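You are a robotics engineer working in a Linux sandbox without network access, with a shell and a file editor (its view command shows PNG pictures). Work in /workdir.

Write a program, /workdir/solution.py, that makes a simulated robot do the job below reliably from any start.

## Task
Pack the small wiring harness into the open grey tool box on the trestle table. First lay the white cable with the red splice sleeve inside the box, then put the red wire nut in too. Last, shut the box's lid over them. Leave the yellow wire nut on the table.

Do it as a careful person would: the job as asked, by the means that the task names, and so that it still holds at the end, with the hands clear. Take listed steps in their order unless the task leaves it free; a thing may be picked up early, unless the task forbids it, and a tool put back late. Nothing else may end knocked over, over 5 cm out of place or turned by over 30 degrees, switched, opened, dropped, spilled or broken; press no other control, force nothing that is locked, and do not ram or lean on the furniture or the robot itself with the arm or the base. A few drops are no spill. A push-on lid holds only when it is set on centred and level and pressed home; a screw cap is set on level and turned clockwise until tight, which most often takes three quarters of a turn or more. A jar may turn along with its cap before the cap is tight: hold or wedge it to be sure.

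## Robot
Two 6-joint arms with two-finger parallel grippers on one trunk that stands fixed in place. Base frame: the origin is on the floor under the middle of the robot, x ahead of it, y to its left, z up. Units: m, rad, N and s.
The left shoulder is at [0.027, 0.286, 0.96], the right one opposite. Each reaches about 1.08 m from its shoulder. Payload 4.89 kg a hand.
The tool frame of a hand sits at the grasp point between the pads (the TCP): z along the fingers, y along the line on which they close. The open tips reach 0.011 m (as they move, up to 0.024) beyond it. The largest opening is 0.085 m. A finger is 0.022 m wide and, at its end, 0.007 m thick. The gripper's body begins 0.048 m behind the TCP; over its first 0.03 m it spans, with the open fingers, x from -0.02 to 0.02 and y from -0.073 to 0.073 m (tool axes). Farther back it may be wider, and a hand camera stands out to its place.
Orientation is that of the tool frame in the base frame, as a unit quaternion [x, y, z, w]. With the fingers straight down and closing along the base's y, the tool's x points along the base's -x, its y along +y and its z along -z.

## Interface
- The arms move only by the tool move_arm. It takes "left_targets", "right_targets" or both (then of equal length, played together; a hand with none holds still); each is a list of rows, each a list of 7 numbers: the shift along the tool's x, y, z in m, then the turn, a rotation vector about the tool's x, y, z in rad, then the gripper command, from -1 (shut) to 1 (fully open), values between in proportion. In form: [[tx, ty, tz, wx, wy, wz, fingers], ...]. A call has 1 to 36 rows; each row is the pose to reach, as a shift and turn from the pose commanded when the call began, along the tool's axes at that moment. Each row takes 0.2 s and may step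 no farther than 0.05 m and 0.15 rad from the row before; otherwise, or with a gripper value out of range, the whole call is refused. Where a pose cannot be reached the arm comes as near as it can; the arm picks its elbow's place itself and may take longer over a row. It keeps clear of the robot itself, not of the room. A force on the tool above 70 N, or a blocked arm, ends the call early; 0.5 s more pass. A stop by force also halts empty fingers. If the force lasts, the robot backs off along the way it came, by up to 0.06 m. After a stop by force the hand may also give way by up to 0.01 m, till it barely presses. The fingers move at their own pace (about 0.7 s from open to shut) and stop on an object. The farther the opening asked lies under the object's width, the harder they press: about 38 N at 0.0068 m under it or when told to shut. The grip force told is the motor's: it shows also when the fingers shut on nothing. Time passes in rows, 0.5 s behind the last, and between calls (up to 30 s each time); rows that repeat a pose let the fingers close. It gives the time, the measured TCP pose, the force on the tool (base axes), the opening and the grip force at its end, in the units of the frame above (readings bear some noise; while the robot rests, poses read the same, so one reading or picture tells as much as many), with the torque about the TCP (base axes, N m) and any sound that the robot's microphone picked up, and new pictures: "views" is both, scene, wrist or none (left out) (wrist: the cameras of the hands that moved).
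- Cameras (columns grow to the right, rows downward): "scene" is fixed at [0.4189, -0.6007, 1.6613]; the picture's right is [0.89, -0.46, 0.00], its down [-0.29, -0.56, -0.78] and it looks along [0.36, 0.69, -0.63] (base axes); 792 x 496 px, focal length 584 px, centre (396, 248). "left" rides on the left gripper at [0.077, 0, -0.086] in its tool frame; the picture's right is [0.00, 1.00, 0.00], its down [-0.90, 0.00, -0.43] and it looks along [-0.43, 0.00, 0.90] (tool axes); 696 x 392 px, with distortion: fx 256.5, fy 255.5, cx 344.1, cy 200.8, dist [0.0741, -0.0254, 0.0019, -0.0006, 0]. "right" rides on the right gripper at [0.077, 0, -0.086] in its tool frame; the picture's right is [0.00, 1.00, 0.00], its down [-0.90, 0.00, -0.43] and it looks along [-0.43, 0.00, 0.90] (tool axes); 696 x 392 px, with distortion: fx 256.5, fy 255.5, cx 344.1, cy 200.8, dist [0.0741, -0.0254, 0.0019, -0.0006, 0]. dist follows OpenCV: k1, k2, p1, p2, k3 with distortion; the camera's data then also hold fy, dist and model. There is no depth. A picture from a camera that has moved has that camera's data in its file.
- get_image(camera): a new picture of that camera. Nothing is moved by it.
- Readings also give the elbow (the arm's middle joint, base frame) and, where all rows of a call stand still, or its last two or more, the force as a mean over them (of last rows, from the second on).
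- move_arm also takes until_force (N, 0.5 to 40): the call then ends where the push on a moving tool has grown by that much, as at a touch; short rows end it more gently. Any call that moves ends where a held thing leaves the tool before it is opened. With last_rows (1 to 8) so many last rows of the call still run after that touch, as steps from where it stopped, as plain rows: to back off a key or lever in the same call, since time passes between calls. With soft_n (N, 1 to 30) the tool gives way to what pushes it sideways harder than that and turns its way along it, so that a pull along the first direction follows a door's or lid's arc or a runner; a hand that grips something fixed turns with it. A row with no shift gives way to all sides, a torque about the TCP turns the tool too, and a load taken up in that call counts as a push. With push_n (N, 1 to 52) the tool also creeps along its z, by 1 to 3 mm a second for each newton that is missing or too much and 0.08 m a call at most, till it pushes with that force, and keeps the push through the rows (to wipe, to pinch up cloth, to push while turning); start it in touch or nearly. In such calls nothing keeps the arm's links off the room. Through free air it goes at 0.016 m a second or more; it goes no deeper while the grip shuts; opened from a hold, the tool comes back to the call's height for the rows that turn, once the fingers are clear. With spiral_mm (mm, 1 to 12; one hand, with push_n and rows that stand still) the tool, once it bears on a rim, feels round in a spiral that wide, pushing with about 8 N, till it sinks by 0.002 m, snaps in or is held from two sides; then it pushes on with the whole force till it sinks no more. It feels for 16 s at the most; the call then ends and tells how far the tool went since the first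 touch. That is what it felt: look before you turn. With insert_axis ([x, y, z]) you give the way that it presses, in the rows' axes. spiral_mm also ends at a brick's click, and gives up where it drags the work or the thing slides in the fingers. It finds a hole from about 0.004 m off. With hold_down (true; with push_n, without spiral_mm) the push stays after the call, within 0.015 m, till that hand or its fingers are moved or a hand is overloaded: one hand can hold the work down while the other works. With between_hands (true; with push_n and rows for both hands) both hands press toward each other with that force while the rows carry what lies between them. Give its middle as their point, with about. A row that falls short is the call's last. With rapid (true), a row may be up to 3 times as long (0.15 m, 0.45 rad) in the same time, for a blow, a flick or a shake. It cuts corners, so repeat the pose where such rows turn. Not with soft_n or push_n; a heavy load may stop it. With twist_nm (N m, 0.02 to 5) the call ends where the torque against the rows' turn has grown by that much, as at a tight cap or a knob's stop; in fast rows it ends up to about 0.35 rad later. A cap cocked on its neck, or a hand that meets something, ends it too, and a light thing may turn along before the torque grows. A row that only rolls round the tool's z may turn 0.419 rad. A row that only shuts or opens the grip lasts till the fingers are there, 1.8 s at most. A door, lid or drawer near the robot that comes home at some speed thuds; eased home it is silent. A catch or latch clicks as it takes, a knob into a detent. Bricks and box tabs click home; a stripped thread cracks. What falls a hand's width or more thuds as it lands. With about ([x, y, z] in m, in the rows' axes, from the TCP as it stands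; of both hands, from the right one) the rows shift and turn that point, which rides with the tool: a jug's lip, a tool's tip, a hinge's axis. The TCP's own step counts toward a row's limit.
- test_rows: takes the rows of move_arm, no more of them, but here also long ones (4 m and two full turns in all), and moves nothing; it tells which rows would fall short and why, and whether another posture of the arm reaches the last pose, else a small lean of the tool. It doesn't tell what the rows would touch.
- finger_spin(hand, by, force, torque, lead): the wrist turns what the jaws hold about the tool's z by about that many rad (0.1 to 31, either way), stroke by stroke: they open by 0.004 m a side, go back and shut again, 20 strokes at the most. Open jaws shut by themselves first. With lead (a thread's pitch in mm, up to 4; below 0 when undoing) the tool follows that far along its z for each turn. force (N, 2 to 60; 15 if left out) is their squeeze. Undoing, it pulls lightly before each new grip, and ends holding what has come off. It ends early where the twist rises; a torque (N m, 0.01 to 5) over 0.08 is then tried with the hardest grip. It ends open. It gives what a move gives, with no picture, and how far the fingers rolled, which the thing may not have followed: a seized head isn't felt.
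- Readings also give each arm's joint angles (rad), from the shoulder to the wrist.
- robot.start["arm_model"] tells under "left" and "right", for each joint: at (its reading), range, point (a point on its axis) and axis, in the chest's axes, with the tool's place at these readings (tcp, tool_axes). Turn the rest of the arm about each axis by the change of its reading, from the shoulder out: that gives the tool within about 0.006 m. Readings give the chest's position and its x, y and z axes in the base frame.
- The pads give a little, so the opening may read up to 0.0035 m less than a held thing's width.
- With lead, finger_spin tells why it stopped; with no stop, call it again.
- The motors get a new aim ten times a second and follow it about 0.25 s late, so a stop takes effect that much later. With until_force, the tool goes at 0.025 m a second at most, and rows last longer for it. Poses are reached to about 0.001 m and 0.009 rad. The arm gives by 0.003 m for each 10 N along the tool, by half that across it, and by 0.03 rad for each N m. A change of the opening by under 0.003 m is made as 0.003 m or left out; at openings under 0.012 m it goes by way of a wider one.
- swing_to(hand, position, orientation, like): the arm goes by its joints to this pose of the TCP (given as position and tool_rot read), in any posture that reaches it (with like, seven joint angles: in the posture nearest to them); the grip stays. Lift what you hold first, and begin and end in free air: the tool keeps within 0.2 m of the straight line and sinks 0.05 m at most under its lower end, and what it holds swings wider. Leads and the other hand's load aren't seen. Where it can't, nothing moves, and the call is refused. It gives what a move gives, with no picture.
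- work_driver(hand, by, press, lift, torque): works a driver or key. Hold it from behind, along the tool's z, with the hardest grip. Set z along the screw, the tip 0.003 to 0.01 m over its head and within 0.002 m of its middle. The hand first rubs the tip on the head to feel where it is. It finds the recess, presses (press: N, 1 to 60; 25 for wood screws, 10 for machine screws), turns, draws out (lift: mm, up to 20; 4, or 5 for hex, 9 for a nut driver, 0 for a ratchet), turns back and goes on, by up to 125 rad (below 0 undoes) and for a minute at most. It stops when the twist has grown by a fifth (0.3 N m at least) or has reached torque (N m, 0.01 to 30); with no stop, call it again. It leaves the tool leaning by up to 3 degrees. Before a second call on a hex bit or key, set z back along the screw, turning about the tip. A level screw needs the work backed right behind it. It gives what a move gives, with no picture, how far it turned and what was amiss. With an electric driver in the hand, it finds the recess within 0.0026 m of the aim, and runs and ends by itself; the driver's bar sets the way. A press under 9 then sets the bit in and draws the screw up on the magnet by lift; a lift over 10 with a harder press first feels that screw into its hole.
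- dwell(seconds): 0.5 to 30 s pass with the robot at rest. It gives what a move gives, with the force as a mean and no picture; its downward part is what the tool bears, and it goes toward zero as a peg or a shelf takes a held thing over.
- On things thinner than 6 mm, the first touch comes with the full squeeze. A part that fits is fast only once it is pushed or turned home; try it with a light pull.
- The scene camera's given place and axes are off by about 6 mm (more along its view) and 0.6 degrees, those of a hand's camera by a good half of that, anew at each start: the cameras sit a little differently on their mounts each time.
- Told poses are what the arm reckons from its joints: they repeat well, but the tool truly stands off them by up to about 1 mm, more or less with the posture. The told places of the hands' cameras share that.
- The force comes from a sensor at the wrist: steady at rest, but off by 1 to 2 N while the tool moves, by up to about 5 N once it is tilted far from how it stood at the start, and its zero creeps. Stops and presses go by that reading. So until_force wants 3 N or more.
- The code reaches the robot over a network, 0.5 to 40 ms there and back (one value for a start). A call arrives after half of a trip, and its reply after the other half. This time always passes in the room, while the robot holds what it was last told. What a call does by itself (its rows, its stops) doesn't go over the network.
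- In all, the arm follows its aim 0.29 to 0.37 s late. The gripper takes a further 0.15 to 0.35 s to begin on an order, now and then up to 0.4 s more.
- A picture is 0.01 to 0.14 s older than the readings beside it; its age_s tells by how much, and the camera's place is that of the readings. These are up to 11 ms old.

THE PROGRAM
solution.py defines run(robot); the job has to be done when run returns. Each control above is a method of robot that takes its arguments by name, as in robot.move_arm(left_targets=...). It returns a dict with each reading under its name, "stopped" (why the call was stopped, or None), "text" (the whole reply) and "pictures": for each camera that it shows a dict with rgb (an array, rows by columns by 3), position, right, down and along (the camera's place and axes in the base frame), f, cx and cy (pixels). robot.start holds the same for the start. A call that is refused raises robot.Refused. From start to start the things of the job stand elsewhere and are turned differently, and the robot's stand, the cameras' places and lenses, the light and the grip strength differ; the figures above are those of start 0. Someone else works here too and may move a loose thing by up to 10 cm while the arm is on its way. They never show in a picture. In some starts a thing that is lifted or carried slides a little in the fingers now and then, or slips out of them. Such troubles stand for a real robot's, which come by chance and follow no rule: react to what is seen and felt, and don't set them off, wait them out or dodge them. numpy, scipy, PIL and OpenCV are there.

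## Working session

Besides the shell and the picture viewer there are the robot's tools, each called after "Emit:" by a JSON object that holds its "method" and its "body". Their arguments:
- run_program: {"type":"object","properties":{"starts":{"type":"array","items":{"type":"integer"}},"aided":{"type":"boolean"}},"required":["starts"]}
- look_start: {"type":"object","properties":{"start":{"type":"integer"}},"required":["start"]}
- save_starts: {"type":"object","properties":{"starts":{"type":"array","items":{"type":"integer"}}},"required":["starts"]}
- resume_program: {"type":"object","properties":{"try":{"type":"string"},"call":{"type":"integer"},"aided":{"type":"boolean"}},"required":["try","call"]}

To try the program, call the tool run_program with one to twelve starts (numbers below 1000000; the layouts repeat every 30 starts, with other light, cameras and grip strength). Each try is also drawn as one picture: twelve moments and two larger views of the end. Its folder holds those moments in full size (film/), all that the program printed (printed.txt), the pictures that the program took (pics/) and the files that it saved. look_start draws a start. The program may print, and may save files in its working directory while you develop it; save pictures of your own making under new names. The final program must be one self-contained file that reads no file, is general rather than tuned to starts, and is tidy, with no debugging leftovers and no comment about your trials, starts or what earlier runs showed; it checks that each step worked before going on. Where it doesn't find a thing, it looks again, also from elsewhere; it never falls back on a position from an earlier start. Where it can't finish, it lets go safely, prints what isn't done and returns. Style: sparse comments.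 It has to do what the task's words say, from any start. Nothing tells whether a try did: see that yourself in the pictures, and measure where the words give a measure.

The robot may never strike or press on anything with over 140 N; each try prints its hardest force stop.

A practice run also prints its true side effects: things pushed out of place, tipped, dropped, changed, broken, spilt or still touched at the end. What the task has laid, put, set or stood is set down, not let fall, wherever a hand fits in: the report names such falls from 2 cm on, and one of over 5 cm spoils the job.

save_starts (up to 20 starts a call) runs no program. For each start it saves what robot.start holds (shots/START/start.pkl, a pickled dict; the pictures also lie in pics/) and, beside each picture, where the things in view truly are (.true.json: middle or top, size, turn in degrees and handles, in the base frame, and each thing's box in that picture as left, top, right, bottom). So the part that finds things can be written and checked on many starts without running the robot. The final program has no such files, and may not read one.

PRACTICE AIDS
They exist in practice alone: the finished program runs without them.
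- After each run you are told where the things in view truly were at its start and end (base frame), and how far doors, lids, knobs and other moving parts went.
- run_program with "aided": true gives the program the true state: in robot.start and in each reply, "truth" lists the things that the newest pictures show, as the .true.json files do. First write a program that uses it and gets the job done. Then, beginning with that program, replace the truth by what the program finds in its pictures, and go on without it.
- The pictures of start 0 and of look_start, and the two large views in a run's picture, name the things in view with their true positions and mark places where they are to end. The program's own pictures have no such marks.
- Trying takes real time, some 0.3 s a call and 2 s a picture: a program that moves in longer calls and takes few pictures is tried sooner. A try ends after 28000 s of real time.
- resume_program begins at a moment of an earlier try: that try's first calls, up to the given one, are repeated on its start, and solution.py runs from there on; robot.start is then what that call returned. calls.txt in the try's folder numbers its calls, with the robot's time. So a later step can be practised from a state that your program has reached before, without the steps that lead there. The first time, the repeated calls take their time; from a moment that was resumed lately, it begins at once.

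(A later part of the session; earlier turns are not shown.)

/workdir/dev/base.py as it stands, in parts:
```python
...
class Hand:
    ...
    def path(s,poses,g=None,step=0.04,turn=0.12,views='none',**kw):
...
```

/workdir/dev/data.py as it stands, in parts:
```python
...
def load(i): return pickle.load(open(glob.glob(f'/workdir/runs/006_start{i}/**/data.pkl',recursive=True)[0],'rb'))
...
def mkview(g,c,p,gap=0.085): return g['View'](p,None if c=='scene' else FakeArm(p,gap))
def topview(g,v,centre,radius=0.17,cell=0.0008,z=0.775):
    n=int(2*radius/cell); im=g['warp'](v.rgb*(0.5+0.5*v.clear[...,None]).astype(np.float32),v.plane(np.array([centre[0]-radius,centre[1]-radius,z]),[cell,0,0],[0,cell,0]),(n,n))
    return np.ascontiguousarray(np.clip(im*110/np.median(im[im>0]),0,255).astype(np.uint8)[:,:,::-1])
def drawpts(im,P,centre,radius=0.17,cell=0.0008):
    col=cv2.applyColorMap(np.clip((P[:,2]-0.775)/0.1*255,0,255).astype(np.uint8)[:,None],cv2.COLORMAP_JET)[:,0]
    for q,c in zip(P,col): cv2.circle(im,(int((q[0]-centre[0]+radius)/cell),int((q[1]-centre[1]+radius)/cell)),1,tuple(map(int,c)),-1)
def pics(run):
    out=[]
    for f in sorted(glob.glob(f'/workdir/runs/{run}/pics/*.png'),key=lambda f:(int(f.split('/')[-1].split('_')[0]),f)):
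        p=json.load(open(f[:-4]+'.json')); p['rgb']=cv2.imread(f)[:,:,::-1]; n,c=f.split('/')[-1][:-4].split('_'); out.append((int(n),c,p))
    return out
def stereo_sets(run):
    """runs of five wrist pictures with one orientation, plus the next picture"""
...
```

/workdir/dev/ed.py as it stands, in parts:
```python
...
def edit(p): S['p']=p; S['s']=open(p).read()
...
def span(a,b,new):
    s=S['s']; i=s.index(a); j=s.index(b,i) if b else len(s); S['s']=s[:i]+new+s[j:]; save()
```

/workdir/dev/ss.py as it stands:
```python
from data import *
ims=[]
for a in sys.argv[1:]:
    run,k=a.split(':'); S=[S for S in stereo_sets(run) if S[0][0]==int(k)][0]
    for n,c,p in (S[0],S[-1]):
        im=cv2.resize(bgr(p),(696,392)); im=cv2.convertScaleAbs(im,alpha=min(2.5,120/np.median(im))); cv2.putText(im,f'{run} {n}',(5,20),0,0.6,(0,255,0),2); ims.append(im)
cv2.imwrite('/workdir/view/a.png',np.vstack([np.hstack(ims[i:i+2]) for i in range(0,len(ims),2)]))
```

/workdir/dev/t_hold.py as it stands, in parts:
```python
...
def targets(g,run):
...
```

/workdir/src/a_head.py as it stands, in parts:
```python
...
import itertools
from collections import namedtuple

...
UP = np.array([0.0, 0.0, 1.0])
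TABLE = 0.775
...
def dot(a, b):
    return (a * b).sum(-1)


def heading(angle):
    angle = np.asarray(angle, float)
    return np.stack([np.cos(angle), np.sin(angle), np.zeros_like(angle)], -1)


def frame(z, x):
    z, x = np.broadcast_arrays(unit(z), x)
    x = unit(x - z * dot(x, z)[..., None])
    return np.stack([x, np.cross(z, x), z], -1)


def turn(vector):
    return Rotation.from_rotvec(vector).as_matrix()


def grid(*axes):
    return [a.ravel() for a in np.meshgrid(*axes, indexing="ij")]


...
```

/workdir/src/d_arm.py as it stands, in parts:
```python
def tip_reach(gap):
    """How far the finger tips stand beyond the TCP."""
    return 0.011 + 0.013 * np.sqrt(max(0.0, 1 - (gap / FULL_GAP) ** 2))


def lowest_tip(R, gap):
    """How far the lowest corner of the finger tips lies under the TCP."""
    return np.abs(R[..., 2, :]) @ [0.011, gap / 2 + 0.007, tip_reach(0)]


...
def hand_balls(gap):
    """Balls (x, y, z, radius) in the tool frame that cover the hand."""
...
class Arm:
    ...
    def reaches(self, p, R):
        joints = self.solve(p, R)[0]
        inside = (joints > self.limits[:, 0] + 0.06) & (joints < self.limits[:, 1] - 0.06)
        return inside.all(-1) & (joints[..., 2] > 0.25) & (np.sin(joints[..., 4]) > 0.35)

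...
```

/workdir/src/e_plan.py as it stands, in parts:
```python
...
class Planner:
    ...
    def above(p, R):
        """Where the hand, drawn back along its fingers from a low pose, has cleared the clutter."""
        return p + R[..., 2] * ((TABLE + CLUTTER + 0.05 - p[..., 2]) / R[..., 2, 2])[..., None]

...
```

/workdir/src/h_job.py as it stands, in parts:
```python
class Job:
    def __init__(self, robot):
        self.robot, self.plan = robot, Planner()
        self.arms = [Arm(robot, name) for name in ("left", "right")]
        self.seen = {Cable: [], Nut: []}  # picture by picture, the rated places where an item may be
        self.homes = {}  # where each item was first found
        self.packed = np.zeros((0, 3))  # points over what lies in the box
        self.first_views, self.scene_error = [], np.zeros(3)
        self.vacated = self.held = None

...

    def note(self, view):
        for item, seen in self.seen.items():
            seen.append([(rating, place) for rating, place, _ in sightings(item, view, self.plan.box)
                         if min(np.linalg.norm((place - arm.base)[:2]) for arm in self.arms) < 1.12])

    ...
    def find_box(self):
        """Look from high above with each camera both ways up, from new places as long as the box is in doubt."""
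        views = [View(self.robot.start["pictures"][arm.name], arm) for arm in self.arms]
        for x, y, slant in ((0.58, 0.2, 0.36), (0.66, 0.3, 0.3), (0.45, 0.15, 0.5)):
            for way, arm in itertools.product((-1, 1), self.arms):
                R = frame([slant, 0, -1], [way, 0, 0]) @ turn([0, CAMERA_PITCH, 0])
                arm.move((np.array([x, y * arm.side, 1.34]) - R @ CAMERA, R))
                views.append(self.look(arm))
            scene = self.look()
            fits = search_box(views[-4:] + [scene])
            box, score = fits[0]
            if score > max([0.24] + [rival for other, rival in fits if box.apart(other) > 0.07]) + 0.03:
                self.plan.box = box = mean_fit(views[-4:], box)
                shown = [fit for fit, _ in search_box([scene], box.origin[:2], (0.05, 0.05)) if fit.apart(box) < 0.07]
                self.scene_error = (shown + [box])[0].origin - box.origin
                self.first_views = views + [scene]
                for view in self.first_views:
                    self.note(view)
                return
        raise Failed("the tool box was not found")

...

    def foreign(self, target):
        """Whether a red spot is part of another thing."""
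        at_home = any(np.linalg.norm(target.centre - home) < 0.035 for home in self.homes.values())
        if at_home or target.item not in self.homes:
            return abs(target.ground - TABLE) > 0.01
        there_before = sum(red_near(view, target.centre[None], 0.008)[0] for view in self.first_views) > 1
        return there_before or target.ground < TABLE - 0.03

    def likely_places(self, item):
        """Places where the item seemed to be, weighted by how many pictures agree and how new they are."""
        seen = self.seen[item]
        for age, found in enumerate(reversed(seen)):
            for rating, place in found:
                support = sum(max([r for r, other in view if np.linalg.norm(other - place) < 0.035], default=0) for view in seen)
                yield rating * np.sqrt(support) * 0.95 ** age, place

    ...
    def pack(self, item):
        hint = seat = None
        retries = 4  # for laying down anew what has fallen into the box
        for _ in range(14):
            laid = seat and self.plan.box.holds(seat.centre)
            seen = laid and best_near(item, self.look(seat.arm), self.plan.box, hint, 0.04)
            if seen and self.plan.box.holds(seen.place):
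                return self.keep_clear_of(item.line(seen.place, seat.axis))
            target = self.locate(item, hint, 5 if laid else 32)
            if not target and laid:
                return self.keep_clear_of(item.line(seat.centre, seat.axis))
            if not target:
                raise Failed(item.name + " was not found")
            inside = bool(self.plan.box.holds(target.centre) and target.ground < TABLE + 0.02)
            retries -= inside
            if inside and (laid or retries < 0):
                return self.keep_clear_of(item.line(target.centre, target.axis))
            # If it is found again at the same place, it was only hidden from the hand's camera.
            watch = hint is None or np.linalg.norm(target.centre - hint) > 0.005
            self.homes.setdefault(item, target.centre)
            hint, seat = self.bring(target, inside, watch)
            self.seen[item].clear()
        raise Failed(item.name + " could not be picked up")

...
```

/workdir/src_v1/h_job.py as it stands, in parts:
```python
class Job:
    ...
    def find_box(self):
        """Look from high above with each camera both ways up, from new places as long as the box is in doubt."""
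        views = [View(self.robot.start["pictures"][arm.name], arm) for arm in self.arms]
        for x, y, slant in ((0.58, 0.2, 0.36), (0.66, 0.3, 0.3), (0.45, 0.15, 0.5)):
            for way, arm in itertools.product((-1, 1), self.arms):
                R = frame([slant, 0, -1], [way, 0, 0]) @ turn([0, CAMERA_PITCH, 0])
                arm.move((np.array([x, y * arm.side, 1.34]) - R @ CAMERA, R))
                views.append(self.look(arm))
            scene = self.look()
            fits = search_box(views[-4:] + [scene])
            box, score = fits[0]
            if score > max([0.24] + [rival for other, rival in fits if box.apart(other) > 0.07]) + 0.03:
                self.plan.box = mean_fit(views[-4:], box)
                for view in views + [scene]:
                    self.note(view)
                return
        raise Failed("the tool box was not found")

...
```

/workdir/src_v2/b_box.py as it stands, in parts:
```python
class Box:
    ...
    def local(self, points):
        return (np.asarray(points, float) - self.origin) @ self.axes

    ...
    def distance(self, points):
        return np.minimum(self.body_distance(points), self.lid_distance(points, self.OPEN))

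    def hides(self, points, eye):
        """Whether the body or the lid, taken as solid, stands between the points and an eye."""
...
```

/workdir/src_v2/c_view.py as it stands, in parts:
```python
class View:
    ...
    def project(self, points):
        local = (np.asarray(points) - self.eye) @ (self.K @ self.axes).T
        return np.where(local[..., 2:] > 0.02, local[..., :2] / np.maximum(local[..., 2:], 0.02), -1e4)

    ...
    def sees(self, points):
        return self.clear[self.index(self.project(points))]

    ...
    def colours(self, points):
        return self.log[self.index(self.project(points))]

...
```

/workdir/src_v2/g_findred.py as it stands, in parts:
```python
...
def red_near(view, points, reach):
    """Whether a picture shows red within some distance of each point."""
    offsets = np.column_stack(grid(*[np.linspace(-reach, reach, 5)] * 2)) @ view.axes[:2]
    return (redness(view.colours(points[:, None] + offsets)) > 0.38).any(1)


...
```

View /workdir/view/a.png

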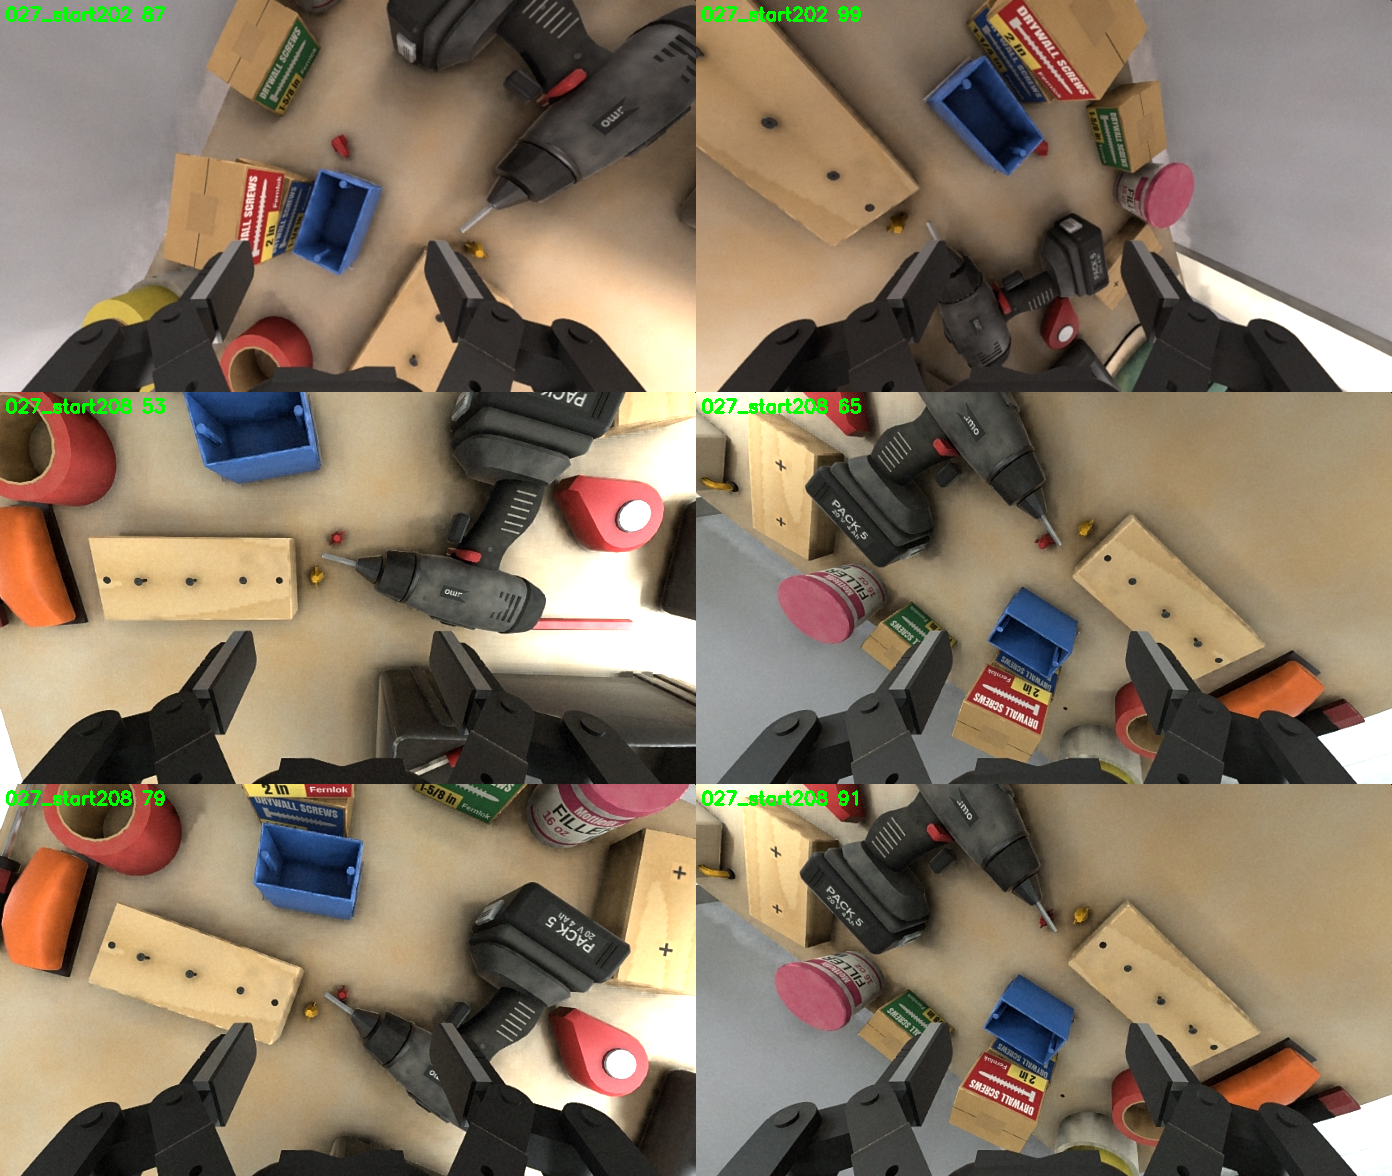

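```bash
cd /workdir; cat > dev/cases.py <<'E'
from t_hold import *
def case(g,run,k):
    for n,box,t in targets(g,run):
        if n==k:
            class Rb: start=pickle.load(open(f'/workdir/shots/{int(run.split("start")[1])%30}/start.pkl','rb'))
            pl=g['Planner'](); pl.box=box
            return pl,[g['Arm'](Rb,n) for n in ('left','right')],t
E
cd dev; cat > t_202.py <<'E'
from cases import *
g=new; globals().update({k:g[k] for k in 'grid frame heading turn UP lowest_tip hand_balls tip_reach dot'.split()})
for run,k in (('027_start202',87),('027_start199',84)):
    pl,arms,t=case(g,run,k); arm=arms[0]; print(run,t.centre,arm.upper,arm.fore,arm.length,arm.link,arm.base)
    for arm in arms:
      for pitch in (0,10,20,30,42,52,60,68):
        yaw,s,tilt=grid(np.radians(np.arange(0,360,15)),[-1,1],np.radians([0,-15,15]))
        R=frame(-UP,heading(yaw))@turn(np.outer(s*np.radians(pitch),[0,1,0]))@turn(np.outer(tilt,[1,0,0]))
        waist=np.r_[t.centre[:2],t.ground+0.0075]; p=waist+0*R[...,0]
        p=p+R[...,2]*((t.ground+0.001+lowest_tip(R,0.036)-p[:,2])/R[:,2,2])[:,None]
        cover=tip_reach(0)-dot(waist-p,R[...,2])
        r=arm.reaches(p,R); r2=r&arm.reaches(pl.above(p,R),R)
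        room=pl.room(arm,p[r2],R[r2],hand_balls(0.036),t.clutter) if r2.any() else np.array([-1])
        room0=pl.room(arm,p[r2],R[r2],hand_balls(0.036)) if r2.any() else np.array([-1])
        print(arm.name,pitch,r.sum(),r2.sum(),'cover',cover[tilt==0].max().round(4),cover[tilt!=0].max().round(4),'room',room.max().round(4),'box only',room0.max().round(4))
E
python3 t_202.py
```

```text
027_start202 [1.095 0.128 0.782] 0.4249805698480602 0.392000747775298 0.24203343 0.09999091 [0.06 0.42 0.96]
left 0 0 0 cover 0.0065 0.0 room -1 box only -1
left 10 0 0 cover 0.0047 -0.0019 room -1 box only -1
left 20 0 0 cover 0.0029 -0.0037 room -1 box only -1
left 30 0 0 cover 0.0012 -0.0055 room -1 box only -1
left 42 7 7 cover -0.0012 -0.0079 room -0.018 box only 0.0277
left 52 16 16 cover -0.0035 -0.0103 room -0.0141 box only 0.025
left 60 15 15 cover -0.0061 -0.013 room -0.0187 box only -0.0054
left 68 15 15 cover -0.0099 -0.0169 room -0.0471 box only -0.0471
right 0 0 0 cover 0.0065 0.0 room -1 box only -1
right 10 0 0 cover 0.0047 -0.0019 room -1 box only -1
right 20 0 0 cover 0.0029 -0.0037 room -1 box only -1
right 30 0 0 cover 0.0012 -0.0055 room -1 box only -1
right 42 0 0 cover -0.0012 -0.0079 room -1 box only -1
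right 52 0 0 cover -0.0035 -0.0103 room -1 box only -1
right 60 0 0 cover -0.0061 -0.013 room -1 box only -1
right 68 0 0 cover -0.0099 -0.0169 room -1 box only -1
027_start199 [ 0.811 -0.01   0.782] 0.4250078113866263 0.3919900718750062 0.24206365 0.09999828000000002 [0.06 0.42 0.96]
left 0 110 94 cover 0.0065 0.0 room -0.0242 box only -0.0242
left 10 108 71 cover 0.0047 -0.0019 room -0.0242 box only -0.022
left 20 87 71 cover 0.0029 -0.0037 room -0.0209 box only -0.0209
left 30 81 63 cover 0.0012 -0.0055 room -0.0236 box only -0.0236
left 42 77 63 cover -0.0012 -0.0079 room -0.026 box only -0.026
left 52 72 60 cover -0.0035 -0.0103 room -0.0219 box only -0.0219
left 60 71 53 cover -0.0061 -0.013 room -0.0222 box only -0.0203
left 68 67 45 cover -0.0099 -0.0169 room -0.021 box only -0.021
right 0 118 94 cover 0.0065 0.0 room -0.0226 box only -0.0226
right 10 112 77 cover 0.0047 -0.0019 room -0.0196 box only -0.0196
right 20 95 71 cover 0.0029 -0.0037 room -0.0208 box only -0.0208
right 30 85 67 cover 0.0012 -0.0055 room -0.0266 box only -0.0266
right 42 81 63 cover -0.0012 -0.0079 room -0.0253 box only -0.0253
right 52 74 60 cover -0.0035 -0.0103 room -0.0278 box only -0.0278
right 60 71 53 cover -0.0061 -0.013 room -0.0334 box only -0.0334
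right 68 66 43 cover -0.0099 -0.0169 room -0.0516 box only -0.0516
```

```bash
cd /workdir/dev; cat > t_199.py <<'E'
from cases import *
g=new; globals().update({k:g[k] for k in 'grid frame heading turn UP lowest_tip hand_balls tip_reach dot'.split()})
pl,arms,t=case(g,'027_start199',84); self=pl; target=t
print(pl.box.local(t.centre), pl.box.distance(t.centre))
clutter = target.clutter[self.box.distance(target.clutter) > 0.015]
def free(points):
    level = np.linalg.norm((points[..., None, :] - clutter)[..., :2], axis=-1)
    return np.minimum(self.box.distance(points), level.min(-1, initial=0.1))
ways=heading(pl.box.pose[2]+np.radians(np.arange(0,360,22.5)))
for d in (0.05,0.08,0.12): print(d,free(t.centre+d*ways)-free(t.centre))
for arm in arms:
  for w in (0,1,7,8,9,15):
    lean,pitch,roll,behind=grid(np.radians([-30,-15,0, 15, 25, 35, 45]), np.radians([0,-12,12, -20, 20,-30,30,-40,40]),np.radians(np.arange(0, 360, 30)), [0.022, 0.016])
    away=ways[w]+0*lean[:,None]
    fingers = np.tan(pitch)[:, None] * np.cross(UP, away) - np.tan(lean)[:, None] * away - UP
    R = frame(fingers, heading(pl.box.pose[2] + roll))
    tip = target.centre - behind[:, None] * away
    start = tip - tip_reach(0) * R[..., 2]
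    start[:, 2] = target.ground + 0.002 + lowest_tip(R, 0)
    end = start + (behind[:, None] + 0.04) * away
    fit = arm.reaches(start, R) & arm.reaches(end, R) & arm.reaches(self.above(start, R), R)
    room = np.full(len(R), -1.0); room0=room.copy()
    room[fit] = np.min([self.room(arm, p[fit], R[fit], hand_balls(0), clutter) for p in (start, end)], 0)
    room0[fit] = np.min([self.room(arm, p[fit], R[fit], hand_balls(0)) for p in (start, end)], 0)
    i=room.argmax(); print(arm.name,w,room[i].round(4),room0.max().round(4),np.degrees([lean[i],pitch[i],roll[i]]),behind[i])
S=[S for S in stereo_sets('027_start199') if S[0][0]==84][0]; v=mkview(g,S[0][1],S[0][2]); im=topview(g,v,t.centre); drawpts(im,t.clutter,t.centre); cv2.imwrite('../view/a.png',cv2.resize(im,None,fx=1.6,fy=1.6))
E
python3 t_199.py
```

```text
[ 0.114 -0.118  0.007] 0.00658594872495008
0.05 [ 0.    -0.01   0.006  0.017  0.021  0.017  0.006 -0.01   0.     0.008 -0.006  0.001 -0.004 -0.006  0.004  0.019]
0.08 [ 0.    -0.002  0.016  0.009  0.016  0.037  0.027  0.001 -0.    -0.001  0.002 -0.006  0.007 -0.005  0.004  0.023]
0.12 [ 0.028  0.018 -0.008  0.003 -0.005  0.009  0.051  0.017  0.     0.032  0.001 -0.002  0.003  0.011 -0.006  0.022]
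left 0 -0.0122 -0.0122 [35. 12. 90.] 0.022
left 1 -0.0203 -0.0203 [ 45.  30. 120.] 0.022
left 7 -0.0295 -0.0295 [ 0. 20.  0.] 0.016
left 8 -0.0177 -0.0177 [-30. -12. 120.] 0.022
left 9 -0.0277 -0.0277 [-30. -20.   0.] 0.016
left 15 -0.0215 -0.0215 [25.  0. 90.] 0.016
right 0 -0.0278 -0.0278 [-30.  12.  60.] 0.022
right 1 -0.025 -0.025 [-30.   0.  90.] 0.022
right 7 -0.022 -0.022 [ 45. -40.  90.] 0.022
right 8 -0.0099 -0.0099 [ 45. -20.  60.] 0.022
right 9 -0.0147 -0.0147 [35.  0. 90.] 0.016
right 15 -0.0244 -0.0244 [-30.  30.  60.] 0.022
```

View /workdir/view/a.png

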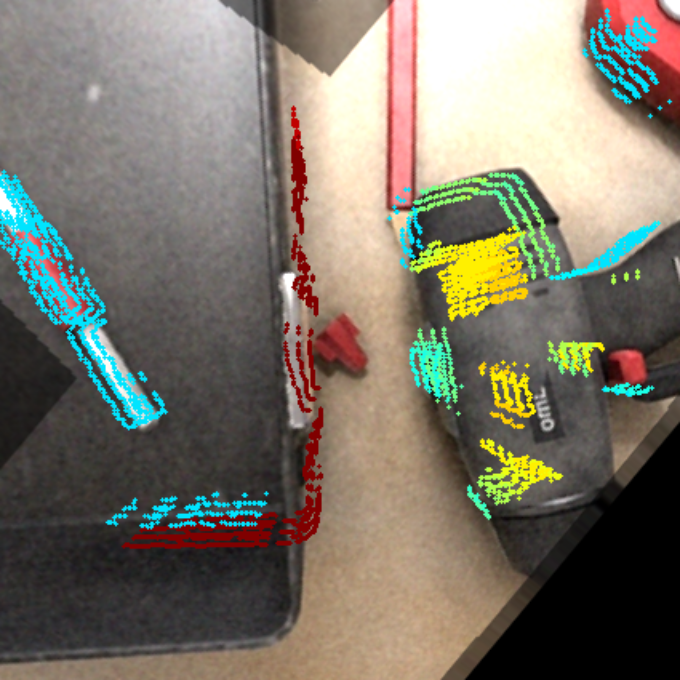

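```bash
cd /workdir; sed -n 12,40p runs/027_start208/log.txt | cut -c1-230; cd dev; python3 t_hold.py 027_start208; python3 - <<'E'
import json,glob
from collections import Counter
T={}
for t in json.load(open('/workdir/shots/28/pics/000_scene.true.json'))['things']: print(t['name'],t.get('centre'),t.get('size'),t.get('yaw'))
E
```

```text
[  93.3]  pack (5.3s) the cable [0.0769 0.0184 0.026 ]
[  98.5]    look_at (0.2s) [0.9468 0.1246 0.782 ] 0 left 646
[ 113.6]    measure (1.2s) the red wire nut [0.9468 0.1317 0.7812] r 1.00 yaw 132 ground 0.775 miss 0.4 pts 4845 ERR [ 1.8  1.7 -6.8]
[ 113.6]    handling (2.9s) left [0.9479 0.132  0.8015] z [ 0.17  0.03 -0.98] y [ 0.2  -0.98  0.  ] cost 28.1
[ 113.6]    handling (0.1s) right none
[ 130.7]      shows_in (0.0s) True
[ 135.7]      shows_in (0.0s) True
[ 138.1]      grip 0 -> 0.0022 [0.9477 0.1314 0.8016]
[ 140.3]      grip 0.036 -> 0.036 [0.9477 0.1314 0.8016]
[ 143.4]    pick (0.1s) False left gap 0.036
[ 145.7]    look_at (0.2s) [0.9468 0.1317 0.7812] 0 left 658
[ 160.2]    measure (1.6s) the red wire nut [0.9363 0.1284 0.7822] r 1.00 yaw -167 ground 0.775 miss 0.8 pts 4062 ERR [ 5.3  1.4 -5.8]
[ 160.2]    handling (2.6s) left [0.933  0.1285 0.804 ] z [ 0.17 -0.01 -0.98] y [-0.98  0.04 -0.17] cost 60.8
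[ 160.2]    handling (0.1s) right none
[ 172.5]      shows_in (0.0s) True
[ 177.2]      shows_in (0.0s) True
[ 179.6]      grip 0 -> 0.0241 [0.9329 0.1293 0.8048]
[ 182.7]    pick (0.1s) True left gap 0.0072
[ 185.9]    . left {} [ 0.736  -0.0528  0.9746] F [-0.2  0.2  0.1] gap 0.0 stopped in row 13 (left hand): the held thing left the tool; the commanded pose is now the []
[ 185.9]    go FAILED left 1 [ 0.736  -0.0528  0.9746] [ 0.7301 -0.0576  0.9717]
[ 187.9]    grip 0.03 -> 0.0299 [ 0.736  -0.0529  0.9746]
[ 190.0]    grip 0 -> 0.0 [ 0.7359 -0.0529  0.9746]
[ 190.0]    HOOK[ 0.74 -0.05]->[1.021 0.289 0.782]
[ 192.4]    look_at (0.4s) [ 0.7359 -0.0529  0.775 ] 0 left 911
[ 194.6]    look_at (0.4s) [ 0.7359 -0.0529  0.775 ] 0 left 911
[ 197.1]    look_at (0.2s) [ 0.7   -0.1    0.775] 0.17 left 747
[ 199.7]    look_at (0.4s) [ 0.6786 -0.0157  0.775 ] 0.17 left 1147
[ 203.0]    look_at (0.3s) [ 0.9159 -0.0429  0.782 ] 0 left 457
[ 205.9]    look_at (0.2s) [ 0.95  -0.1    0.775] 0.17 left 343
027_start208 53 [0.947 0.132] S | l c24 p-10 t0 x3 d6.8 room4 2.6s | l c23 p-10 t0 x4 d7.9 room4 1.4s
027_start208 79 [0.936 0.128] S | l c45 p0 t-20 x0 d-0.9 room-2 2.6s | l c48 p0 t-10 x0 d4.7 room-4 2.0s
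027_start208 121 [1.022 0.293] L | l c17 p-20 t0 x-0 d1.7 room12 1.4s | l c21 p-20 t0 x4 d4.4 room10 0.9s
sleeved cable splice [0.723, 0.295, 0.78] [0.17, 0.012, 0.01] 169.0
tool box [0.674, -0.117, 0.836] [0.4, 0.208, 0.123] 89.0
wire nut [0.945, 0.13, 0.788] [0.024, 0.017, 0.026] -49.0
tool box lid [0.499, -0.114, 0.992] None None
```

```bash
cd /workdir/dev; cat > t_before.py <<'E'
from t_hold import *
g=new; rng=np.random.default_rng(0)
runs=sorted(glob.glob('/workdir/runs/02[1-47]_start*'))
FP=[];TP=[]
for d in runs:
    run=d.split('/')[-1]
    l=[l for l in open(d+'/log.txt') if 'find_box' in l][0]
    m=re.search(r'\) \[(.*?)\] (\S+)',l); box=g['Box'](*map(float,m.group(1).split()),np.radians(float(m.group(2))))
    nl=[l for l in open(d+'/log.txt') if ' measure ' in l and 'nut' in l and 'ground' in l]
    cl=[l for l in open(d+'/log.txt') if ' measure ' in l and 'cable' in l and 'ground' in l]
    homes=[np.array(list(map(float,re.search(r'\[([^\]]*)\] r ',l).group(1).split()))) for l in (nl[0],cl[0])]
    SS=stereo_sets(run); P=pics(run)
    far=[mkview(g,c,p) for n,c,p in P if n<=12 and not (n==0 and c=='scene')]
    sets=[[mkview(g,c,p) for n,c,p in S] for S in SS[:4]]
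    k=[i for i,V in enumerate(sets) if g['best_near'](g['Nut'],V[0],box,homes[0],0.02) and np.linalg.norm(V[0].project(homes[0])-[344,180])<80][0]
    near=[v for V in sets[:k+1] for v in V]; V=sets[k]
    def stats(pt):
        out=[]
        for W in (far,near):
            s=np.array([v.sees(pt) and not box.hides(pt[None],v.eye)[0] for v in W]); r=np.array([g['red_near'](v,pt[None],0.008)[0] for v in W]); r4=np.array([g['red_near'](v,pt[None],0.004)[0] for v in W])
            out+=[r.sum(),(r&s).sum(),(r4&s).sum(),s.sum()]
        return out
    for W in sets[:k+1]:
      for s in g['sightings'](g['Nut'],W[0],box):
        if s.rating<0.1: continue
        M=list(filter(None,[min([q for q in g['patches'](v) if 0.4<len(q.pixels)/len(s.patch.pixels)<2.5],key=lambda q:np.linalg.norm(np.cross(s.place-v.eye,q.ray)),default=None) for v in W[:5]]))
        t=g['Target'](g['Nut'],M,box)
        if t.miss<0.004 and all(np.linalg.norm(t.centre-h)>0.035 for h in homes): FP.append(stats(t.centre)); print(run,t.centre,round(t.ground,3),round(s.rating,2),FP[-1])
    v=V[0]
    for _ in range(150):
        pt=np.r_[homes[0][:2]+rng.uniform(-0.2,0.2,2),0.782]
        c=v.colours(pt)
        if v.sees(pt) and not g['red_near'](v,pt[None],0.012)[0] and c[0]>c[2]+0.1 and box.distance(pt)>0.02 and all(np.linalg.norm(pt-h)>0.035 for h in homes): TP.append(stats(pt))
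TP=np.array(TP); FP=np.array(FP); np.savez('/tmp/before.npz',TP=TP,FP=FP)
for name,A in (('new',TP),('old',FP)):
    print(name,len(A),'current',(A[:,0]>1).mean())
    for col in (1,2):
      sh=(A[:,col]+A[:,col+4])/np.maximum(A[:,3]+A[:,7],1)
      print('  ',col,[(th,round((sh>th).mean(),3)) for th in (0.05,0.1,0.2,0.3,0.4,0.5)])
E
time python3 t_before.py | tail -50
```

```text
022_start203 [ 1.239 -0.021  0.781] 0.775 0.4 [np.int64(1), np.int64(1), np.int64(0), np.int64(2), np.int64(6), np.int64(6), np.int64(6), np.int64(6)]
027_start208 [ 0.93 -0.    0.82] 0.813 0.46 [np.int64(7), np.int64(5), np.int64(4), np.int64(5), np.int64(8), np.int64(6), np.int64(6), np.int64(6)]
new 2700 current 0.02148148148148148
   1 [(0.05, np.float64(0.063)), (0.1, np.float64(0.033)), (0.2, np.float64(0.017)), (0.3, np.float64(0.009)), (0.4, np.float64(0.004)), (0.5, np.float64(0.0))]
   2 [(0.05, np.float64(0.044)), (0.1, np.float64(0.023)), (0.2, np.float64(0.008)), (0.3, np.float64(0.004)), (0.4, np.float64(0.002)), (0.5, np.float64(0.0))]
old 2 current 0.5
   1 [(0.05, np.float64(1.0)), (0.1, np.float64(1.0)), (0.2, np.float64(1.0)), (0.3, np.float64(1.0)), (0.4, np.float64(1.0)), (0.5, np.float64(1.0))]
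   2 [(0.05, np.float64(1.0)), (0.1, np.float64(1.0)), (0.2, np.float64(1.0)), (0.3, np.float64(1.0)), (0.4, np.float64(1.0)), (0.5, np.float64(1.0))]
real	0m39.870s
user	0m40.603s
sys	0m1.183s
```

```bash
cd /workdir/dev; grep " measure " ../runs/027_start187/log.txt | cut -c1-150 | head -6; cat > t_187.py <<'E'
from t_hold import *
g=new; run='027_start187'
l=[l for l in open(f'../runs/{run}/log.txt') if 'find_box' in l][0]
m=re.search(r'\) \[(.*?)\] (\S+)',l); box=g['Box'](*map(float,m.group(1).split()),np.radians(float(m.group(2))))
V=[(n,mkview(g,c,p)) for n,c,p in pics(run) if n<=64]
for l in [l for l in open(f'../runs/{run}/log.txt') if ' measure ' in l and 'ground 0.8' in l][:4]:
    pt=np.array(list(map(float,re.search(r'\[([^\]]*)\] r ',l).group(1).split())))
    print(pt,[(n,int(v.sees(pt) and not box.hides(pt[None],v.eye)[0]),int(g['red_near'](v,pt[None],0.008)[0])) for n,v in V])
E
python3 t_187.py; python3 ss.py 027_start187:52 027_start187:90
```

```text
[  51.0]    measure (1.4s) the cable [0.6854 0.339  0.7822] r 1.00 yaw 124 ground 0.775 miss 0.9 pts 108 ERR [-0.6  0.   2.2]
[ 112.0]    measure (1.4s) the red wire nut [0.9776 0.2316 0.7816] r 1.00 yaw 72 ground 0.775 miss 0.5 pts 4887 ERR [ 0.6 -0.4 -6.4]
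[ 168.3]    measure (1.6s) the red wire nut [ 0.9272 -0.0029  0.8188] r 0.81 yaw 80 ground 0.812 miss 1.1 pts 5778 ERR [ -40.8 -409.9   30.8]
[ 196.4]    measure (1.7s) the red wire nut [ 0.9272 -0.0004  0.826 ] r 0.89 yaw 125 ground 0.819 miss 0.8 pts 2715 ERR [ -40.8 -407.4   38. ]
[ 236.0]    measure (0.3s) the red wire nut at [ 0.9286 -0.0196  0.782 ] rating 0.43: none
[ 290.6]    measure (1.5s) the red wire nut [0.9247 0.0015 0.835 ] r 0.89 yaw 122 ground 0.828 miss 2.5 pts 1698 ERR [ -43.3 -405.5   47. ]
[ 0.927 -0.003  0.819] [(0, 0, 0), (0, 0, 0), (0, 1, 1), (2, 0, 0), (5, 0, 0), (8, 0, 0), (11, 0, 0), (12, 1, 1), (16, 0, 0), (18, 0, 0), (21, 0, 0), (23, 0, 0), (25, 0, 0), (28, 0, 0), (32, 0, 0), (35, 0, 0), (41, 0, 0), (42, 1, 1), (49, 0, 0), (52, 1, 1), (54, 0, 1), (56, 0, 1), (59, 1, 1), (61, 1, 1)]
[ 0.927 -0.     0.826] [(0, 0, 0), (0, 0, 0), (0, 1, 1), (2, 0, 0), (5, 0, 0), (8, 0, 0), (11, 0, 0), (12, 1, 1), (16, 0, 0), (18, 0, 0), (21, 0, 0), (23, 0, 0), (25, 0, 0), (28, 0, 0), (32, 0, 0), (35, 0, 0), (41, 0, 0), (42, 1, 1), (49, 0, 0), (52, 1, 1), (54, 0, 1), (56, 0, 1), (59, 1, 1), (61, 1, 1)]
[0.925 0.002 0.835] [(0, 0, 0), (0, 0, 0), (0, 1, 1), (2, 0, 0), (5, 0, 0), (8, 0, 0), (11, 0, 0), (12, 1, 1), (16, 0, 0), (18, 0, 0), (21, 0, 0), (23, 0, 0), (25, 0, 0), (28, 0, 0), (32, 0, 0), (35, 0, 0), (41, 0, 0), (42, 1, 1), (49, 0, 0), (52, 1, 1), (54, 0, 1), (56, 0, 1), (59, 1, 1), (61, 1, 1)]
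[ 0.927 -0.005  0.821] [(0, 0, 0), (0, 0, 0), (0, 1, 1), (2, 0, 0), (5, 0, 0), (8, 0, 0), (11, 0, 0), (12, 1, 1), (16, 0, 0), (18, 0, 0), (21, 0, 0), (23, 0, 0), (25, 0, 0), (28, 0, 0), (32, 0, 0), (35, 0, 0), (41, 0, 0), (42, 1, 1), (49, 0, 0), (52, 1, 1), (54, 0, 1), (56, 0, 1), (59, 1, 1), (61, 1, 1)]
```

View /workdir/view/a.png

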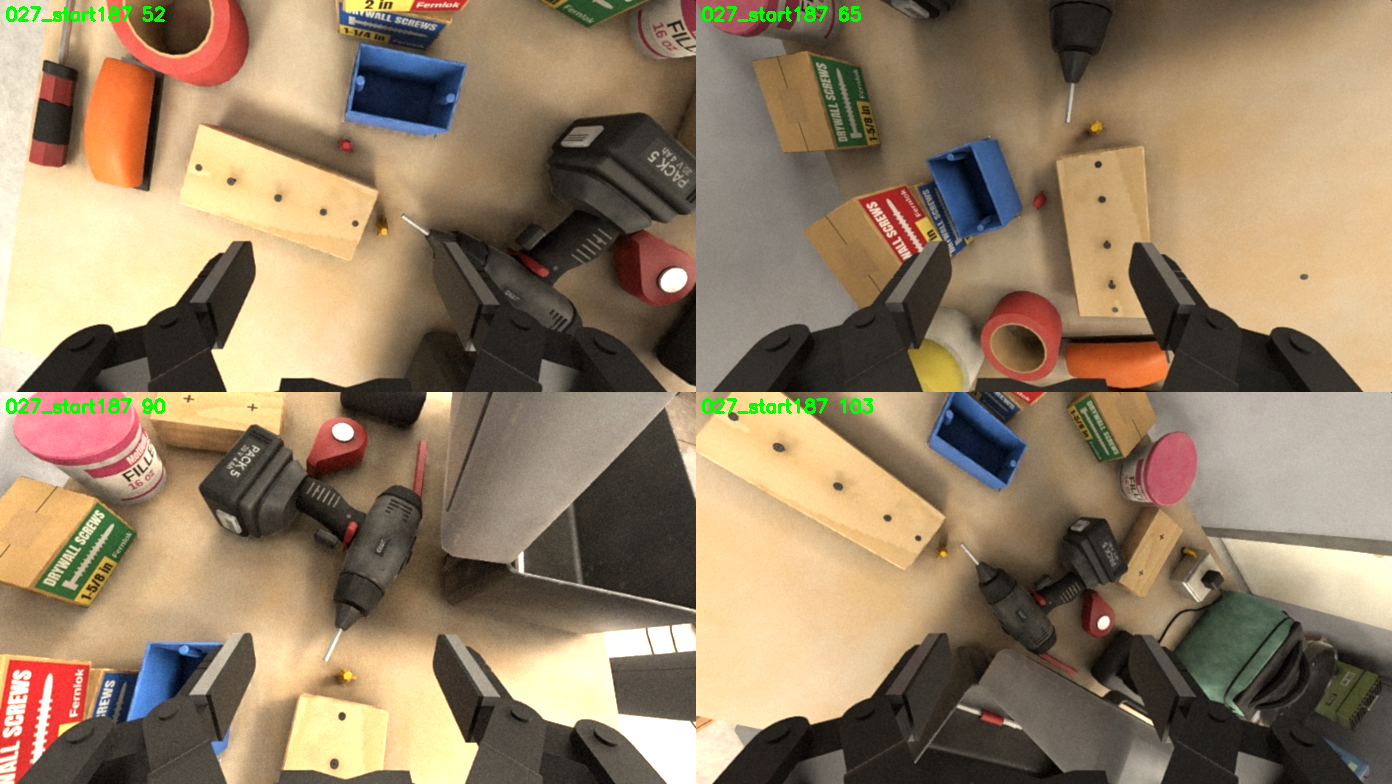

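```bash
cd /workdir; cp -r src src_v3; python3 - <<'E'
import sys; sys.path.insert(0,'dev'); from ed import *
edit('src/a_head.py')
rep("from collections import namedtuple","from collections import deque, namedtuple")
edit('src/h_job.py')
rep("""        self.homes = {}  # where each item was first found
""","""        self.views = deque(maxlen=30)
        self.homes = {}  # where each item was first found, and the pictures taken until then
""")
rep("        self.first_views, self.scene_error = [], np.zeros(3)\n","        self.scene_error = np.zeros(3)\n")
rep("""    def note(self, view):
""","""    def note(self, view):
        self.views.append(view)
""")
rep("""                self.first_views = views + [scene]
                for view in self.first_views:
""","""                for view in views + [scene]:
""")
span("    def foreign(","    def likely_places",'''    def foreign(self, target):
        """Whether a red spot is part of another thing: it is not on the table, or was there before the item moved."""
        spot, rise = target.centre[None], target.ground - TABLE
        if target.item not in self.homes or any(np.linalg.norm(spot - home) < 0.035 for home, _ in self.homes.values()):
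            return abs(rise) > 0.01
        before = [red_near(view, spot, 0.008)[0] for view in self.homes[target.item][1]
                  if view.sees(spot)[0] and not self.plan.box.hides(spot, view.eye)[0]]
        if rise > 0.01:
            return any(before) or len(before) < 3
        return rise < -0.01 or sum(before) > 0.4 * len(before)

''')
rep("self.homes.setdefault(item, target.centre)","self.homes.setdefault(item, (target.centre, list(self.views)))")
E
cd dev; cat > t_between.py <<'E'
from t_hold import *
import pickle
g=new; out=[]
for d in sorted(glob.glob('/workdir/runs/0[12]*_start*')):
    run=d.split('/')[-1]
    if int(run[:3])<17 or not os.path.exists(d+'/log.txt'): continue
    try: T=list(targets(g,run))
    except Exception as e: print(run,e); continue
    last=None
    for n,box,t in T:
        if last is not None and np.linalg.norm(t.centre-last)<0.004: continue
        last=t.centre
        d_=dict(vars(t)); d_.pop('item'); out.append((run,n,box.pose,d_))
        r=np.linalg.norm((t.clutter-t.centre)[:,:2],axis=1)
        if len(r) and r.min()<0.0145: print(run,n,t.centre,'S' if t.standing else 'L',r.min().round(4),(r<0.012).sum(),(r<0.008).sum(),t.clutter[r.argmin(),2].round(3),flush=True)
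pickle.dump(out,open('/tmp/nuts.pkl','wb')); print(len(out))
E
time python3 t_between.py
```

```text
017_start171 171 [0.501 0.143 0.782] S 0.011 6 0 0.81
019_start153 212 [ 0.822 -0.074  0.787] L 0.0096 8 0 0.814
021_start180 134 [0.778 0.236 0.782] S 0.0142 0 0 0.81
021_start201 55 [0.501 0.142 0.782] S 0.0121 0 0 0.81
022_start191 105 [0.912 0.126 0.782] S 0.0078 20 1 0.81
023_start188 75 [0.889 0.261 0.783] S 0.0125 0 0 0.81
023_start194 51 [0.885 0.254 0.782] S 0.0122 0 0 0.81
025_start201 55 [0.501 0.142 0.782] S 0.012 0 0 0.81
026_start201 55 [0.501 0.142 0.782] S 0.0121 0 0 0.81
027_start195 52 [1.01  0.127 0.784] S 0.0142 0 0 0.81
027_start195 107 [0.911 0.07  0.783] L 0.0014 5 3 0.81
027_start196 164 [0.722 0.014 0.786] L 0.0014 8 5 0.814
027_start208 79 [0.936 0.128 0.782] S 0.0121 0 0 0.81
80
real	2m30.476s
user	2m32.429s
sys	0m3.069s
```

```bash
cd /workdir/dev; cat > t_raw.py <<'E'
from cases import *
g=new; ims=[]
for a in sys.argv[1:]:
    run,k=a.split(':'); pl,arms,t=case(g,run,int(k))
    S=[S for S in stereo_sets(run) if S[0][0]==int(k)][0]; V=[mkview(g,c,p) for n,c,p in S]
    P=g['relief'](V[:5],t.centre)+t.mount@V[0].axes
    row=[]
    for Q in (P[:0],P,t.clutter):
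        im=topview(g,V[0],t.centre-t.mount@V[0].axes,0.06,0.0003,0.795)
        if len(Q): Q=Q.copy(); Q[:,2]=0.775+(Q[:,2]-0.775)*2; drawpts(im,Q,t.centre,0.06,0.0003)
        cv2.circle(im,(200,200),40,(0,255,0),1); row.append(im)
    ims.append(np.hstack(row))
    near=np.linalg.norm((P-t.centre)[:,:2],axis=1)<0.018; print(a,np.histogram(P[near,2]-0.775,np.arange(0.004,0.05,0.003))[0])
cv2.imwrite('../view/a.png',np.vstack(ims))
E
python3 t_raw.py 027_start208:79 022_start191:105 027_start195:107
```

```text
027_start208:79 [ 0  0  0  1  4  6  4 28 32  1  0  0  0  0  0]
022_start191:105 [ 0  0  0  0  0  0  0 17 14 26  0  0  0  0  0]
027_start195:107 [ 3  8 38 23 48  3  0  0  0  0  0  0  0  0  0]
```

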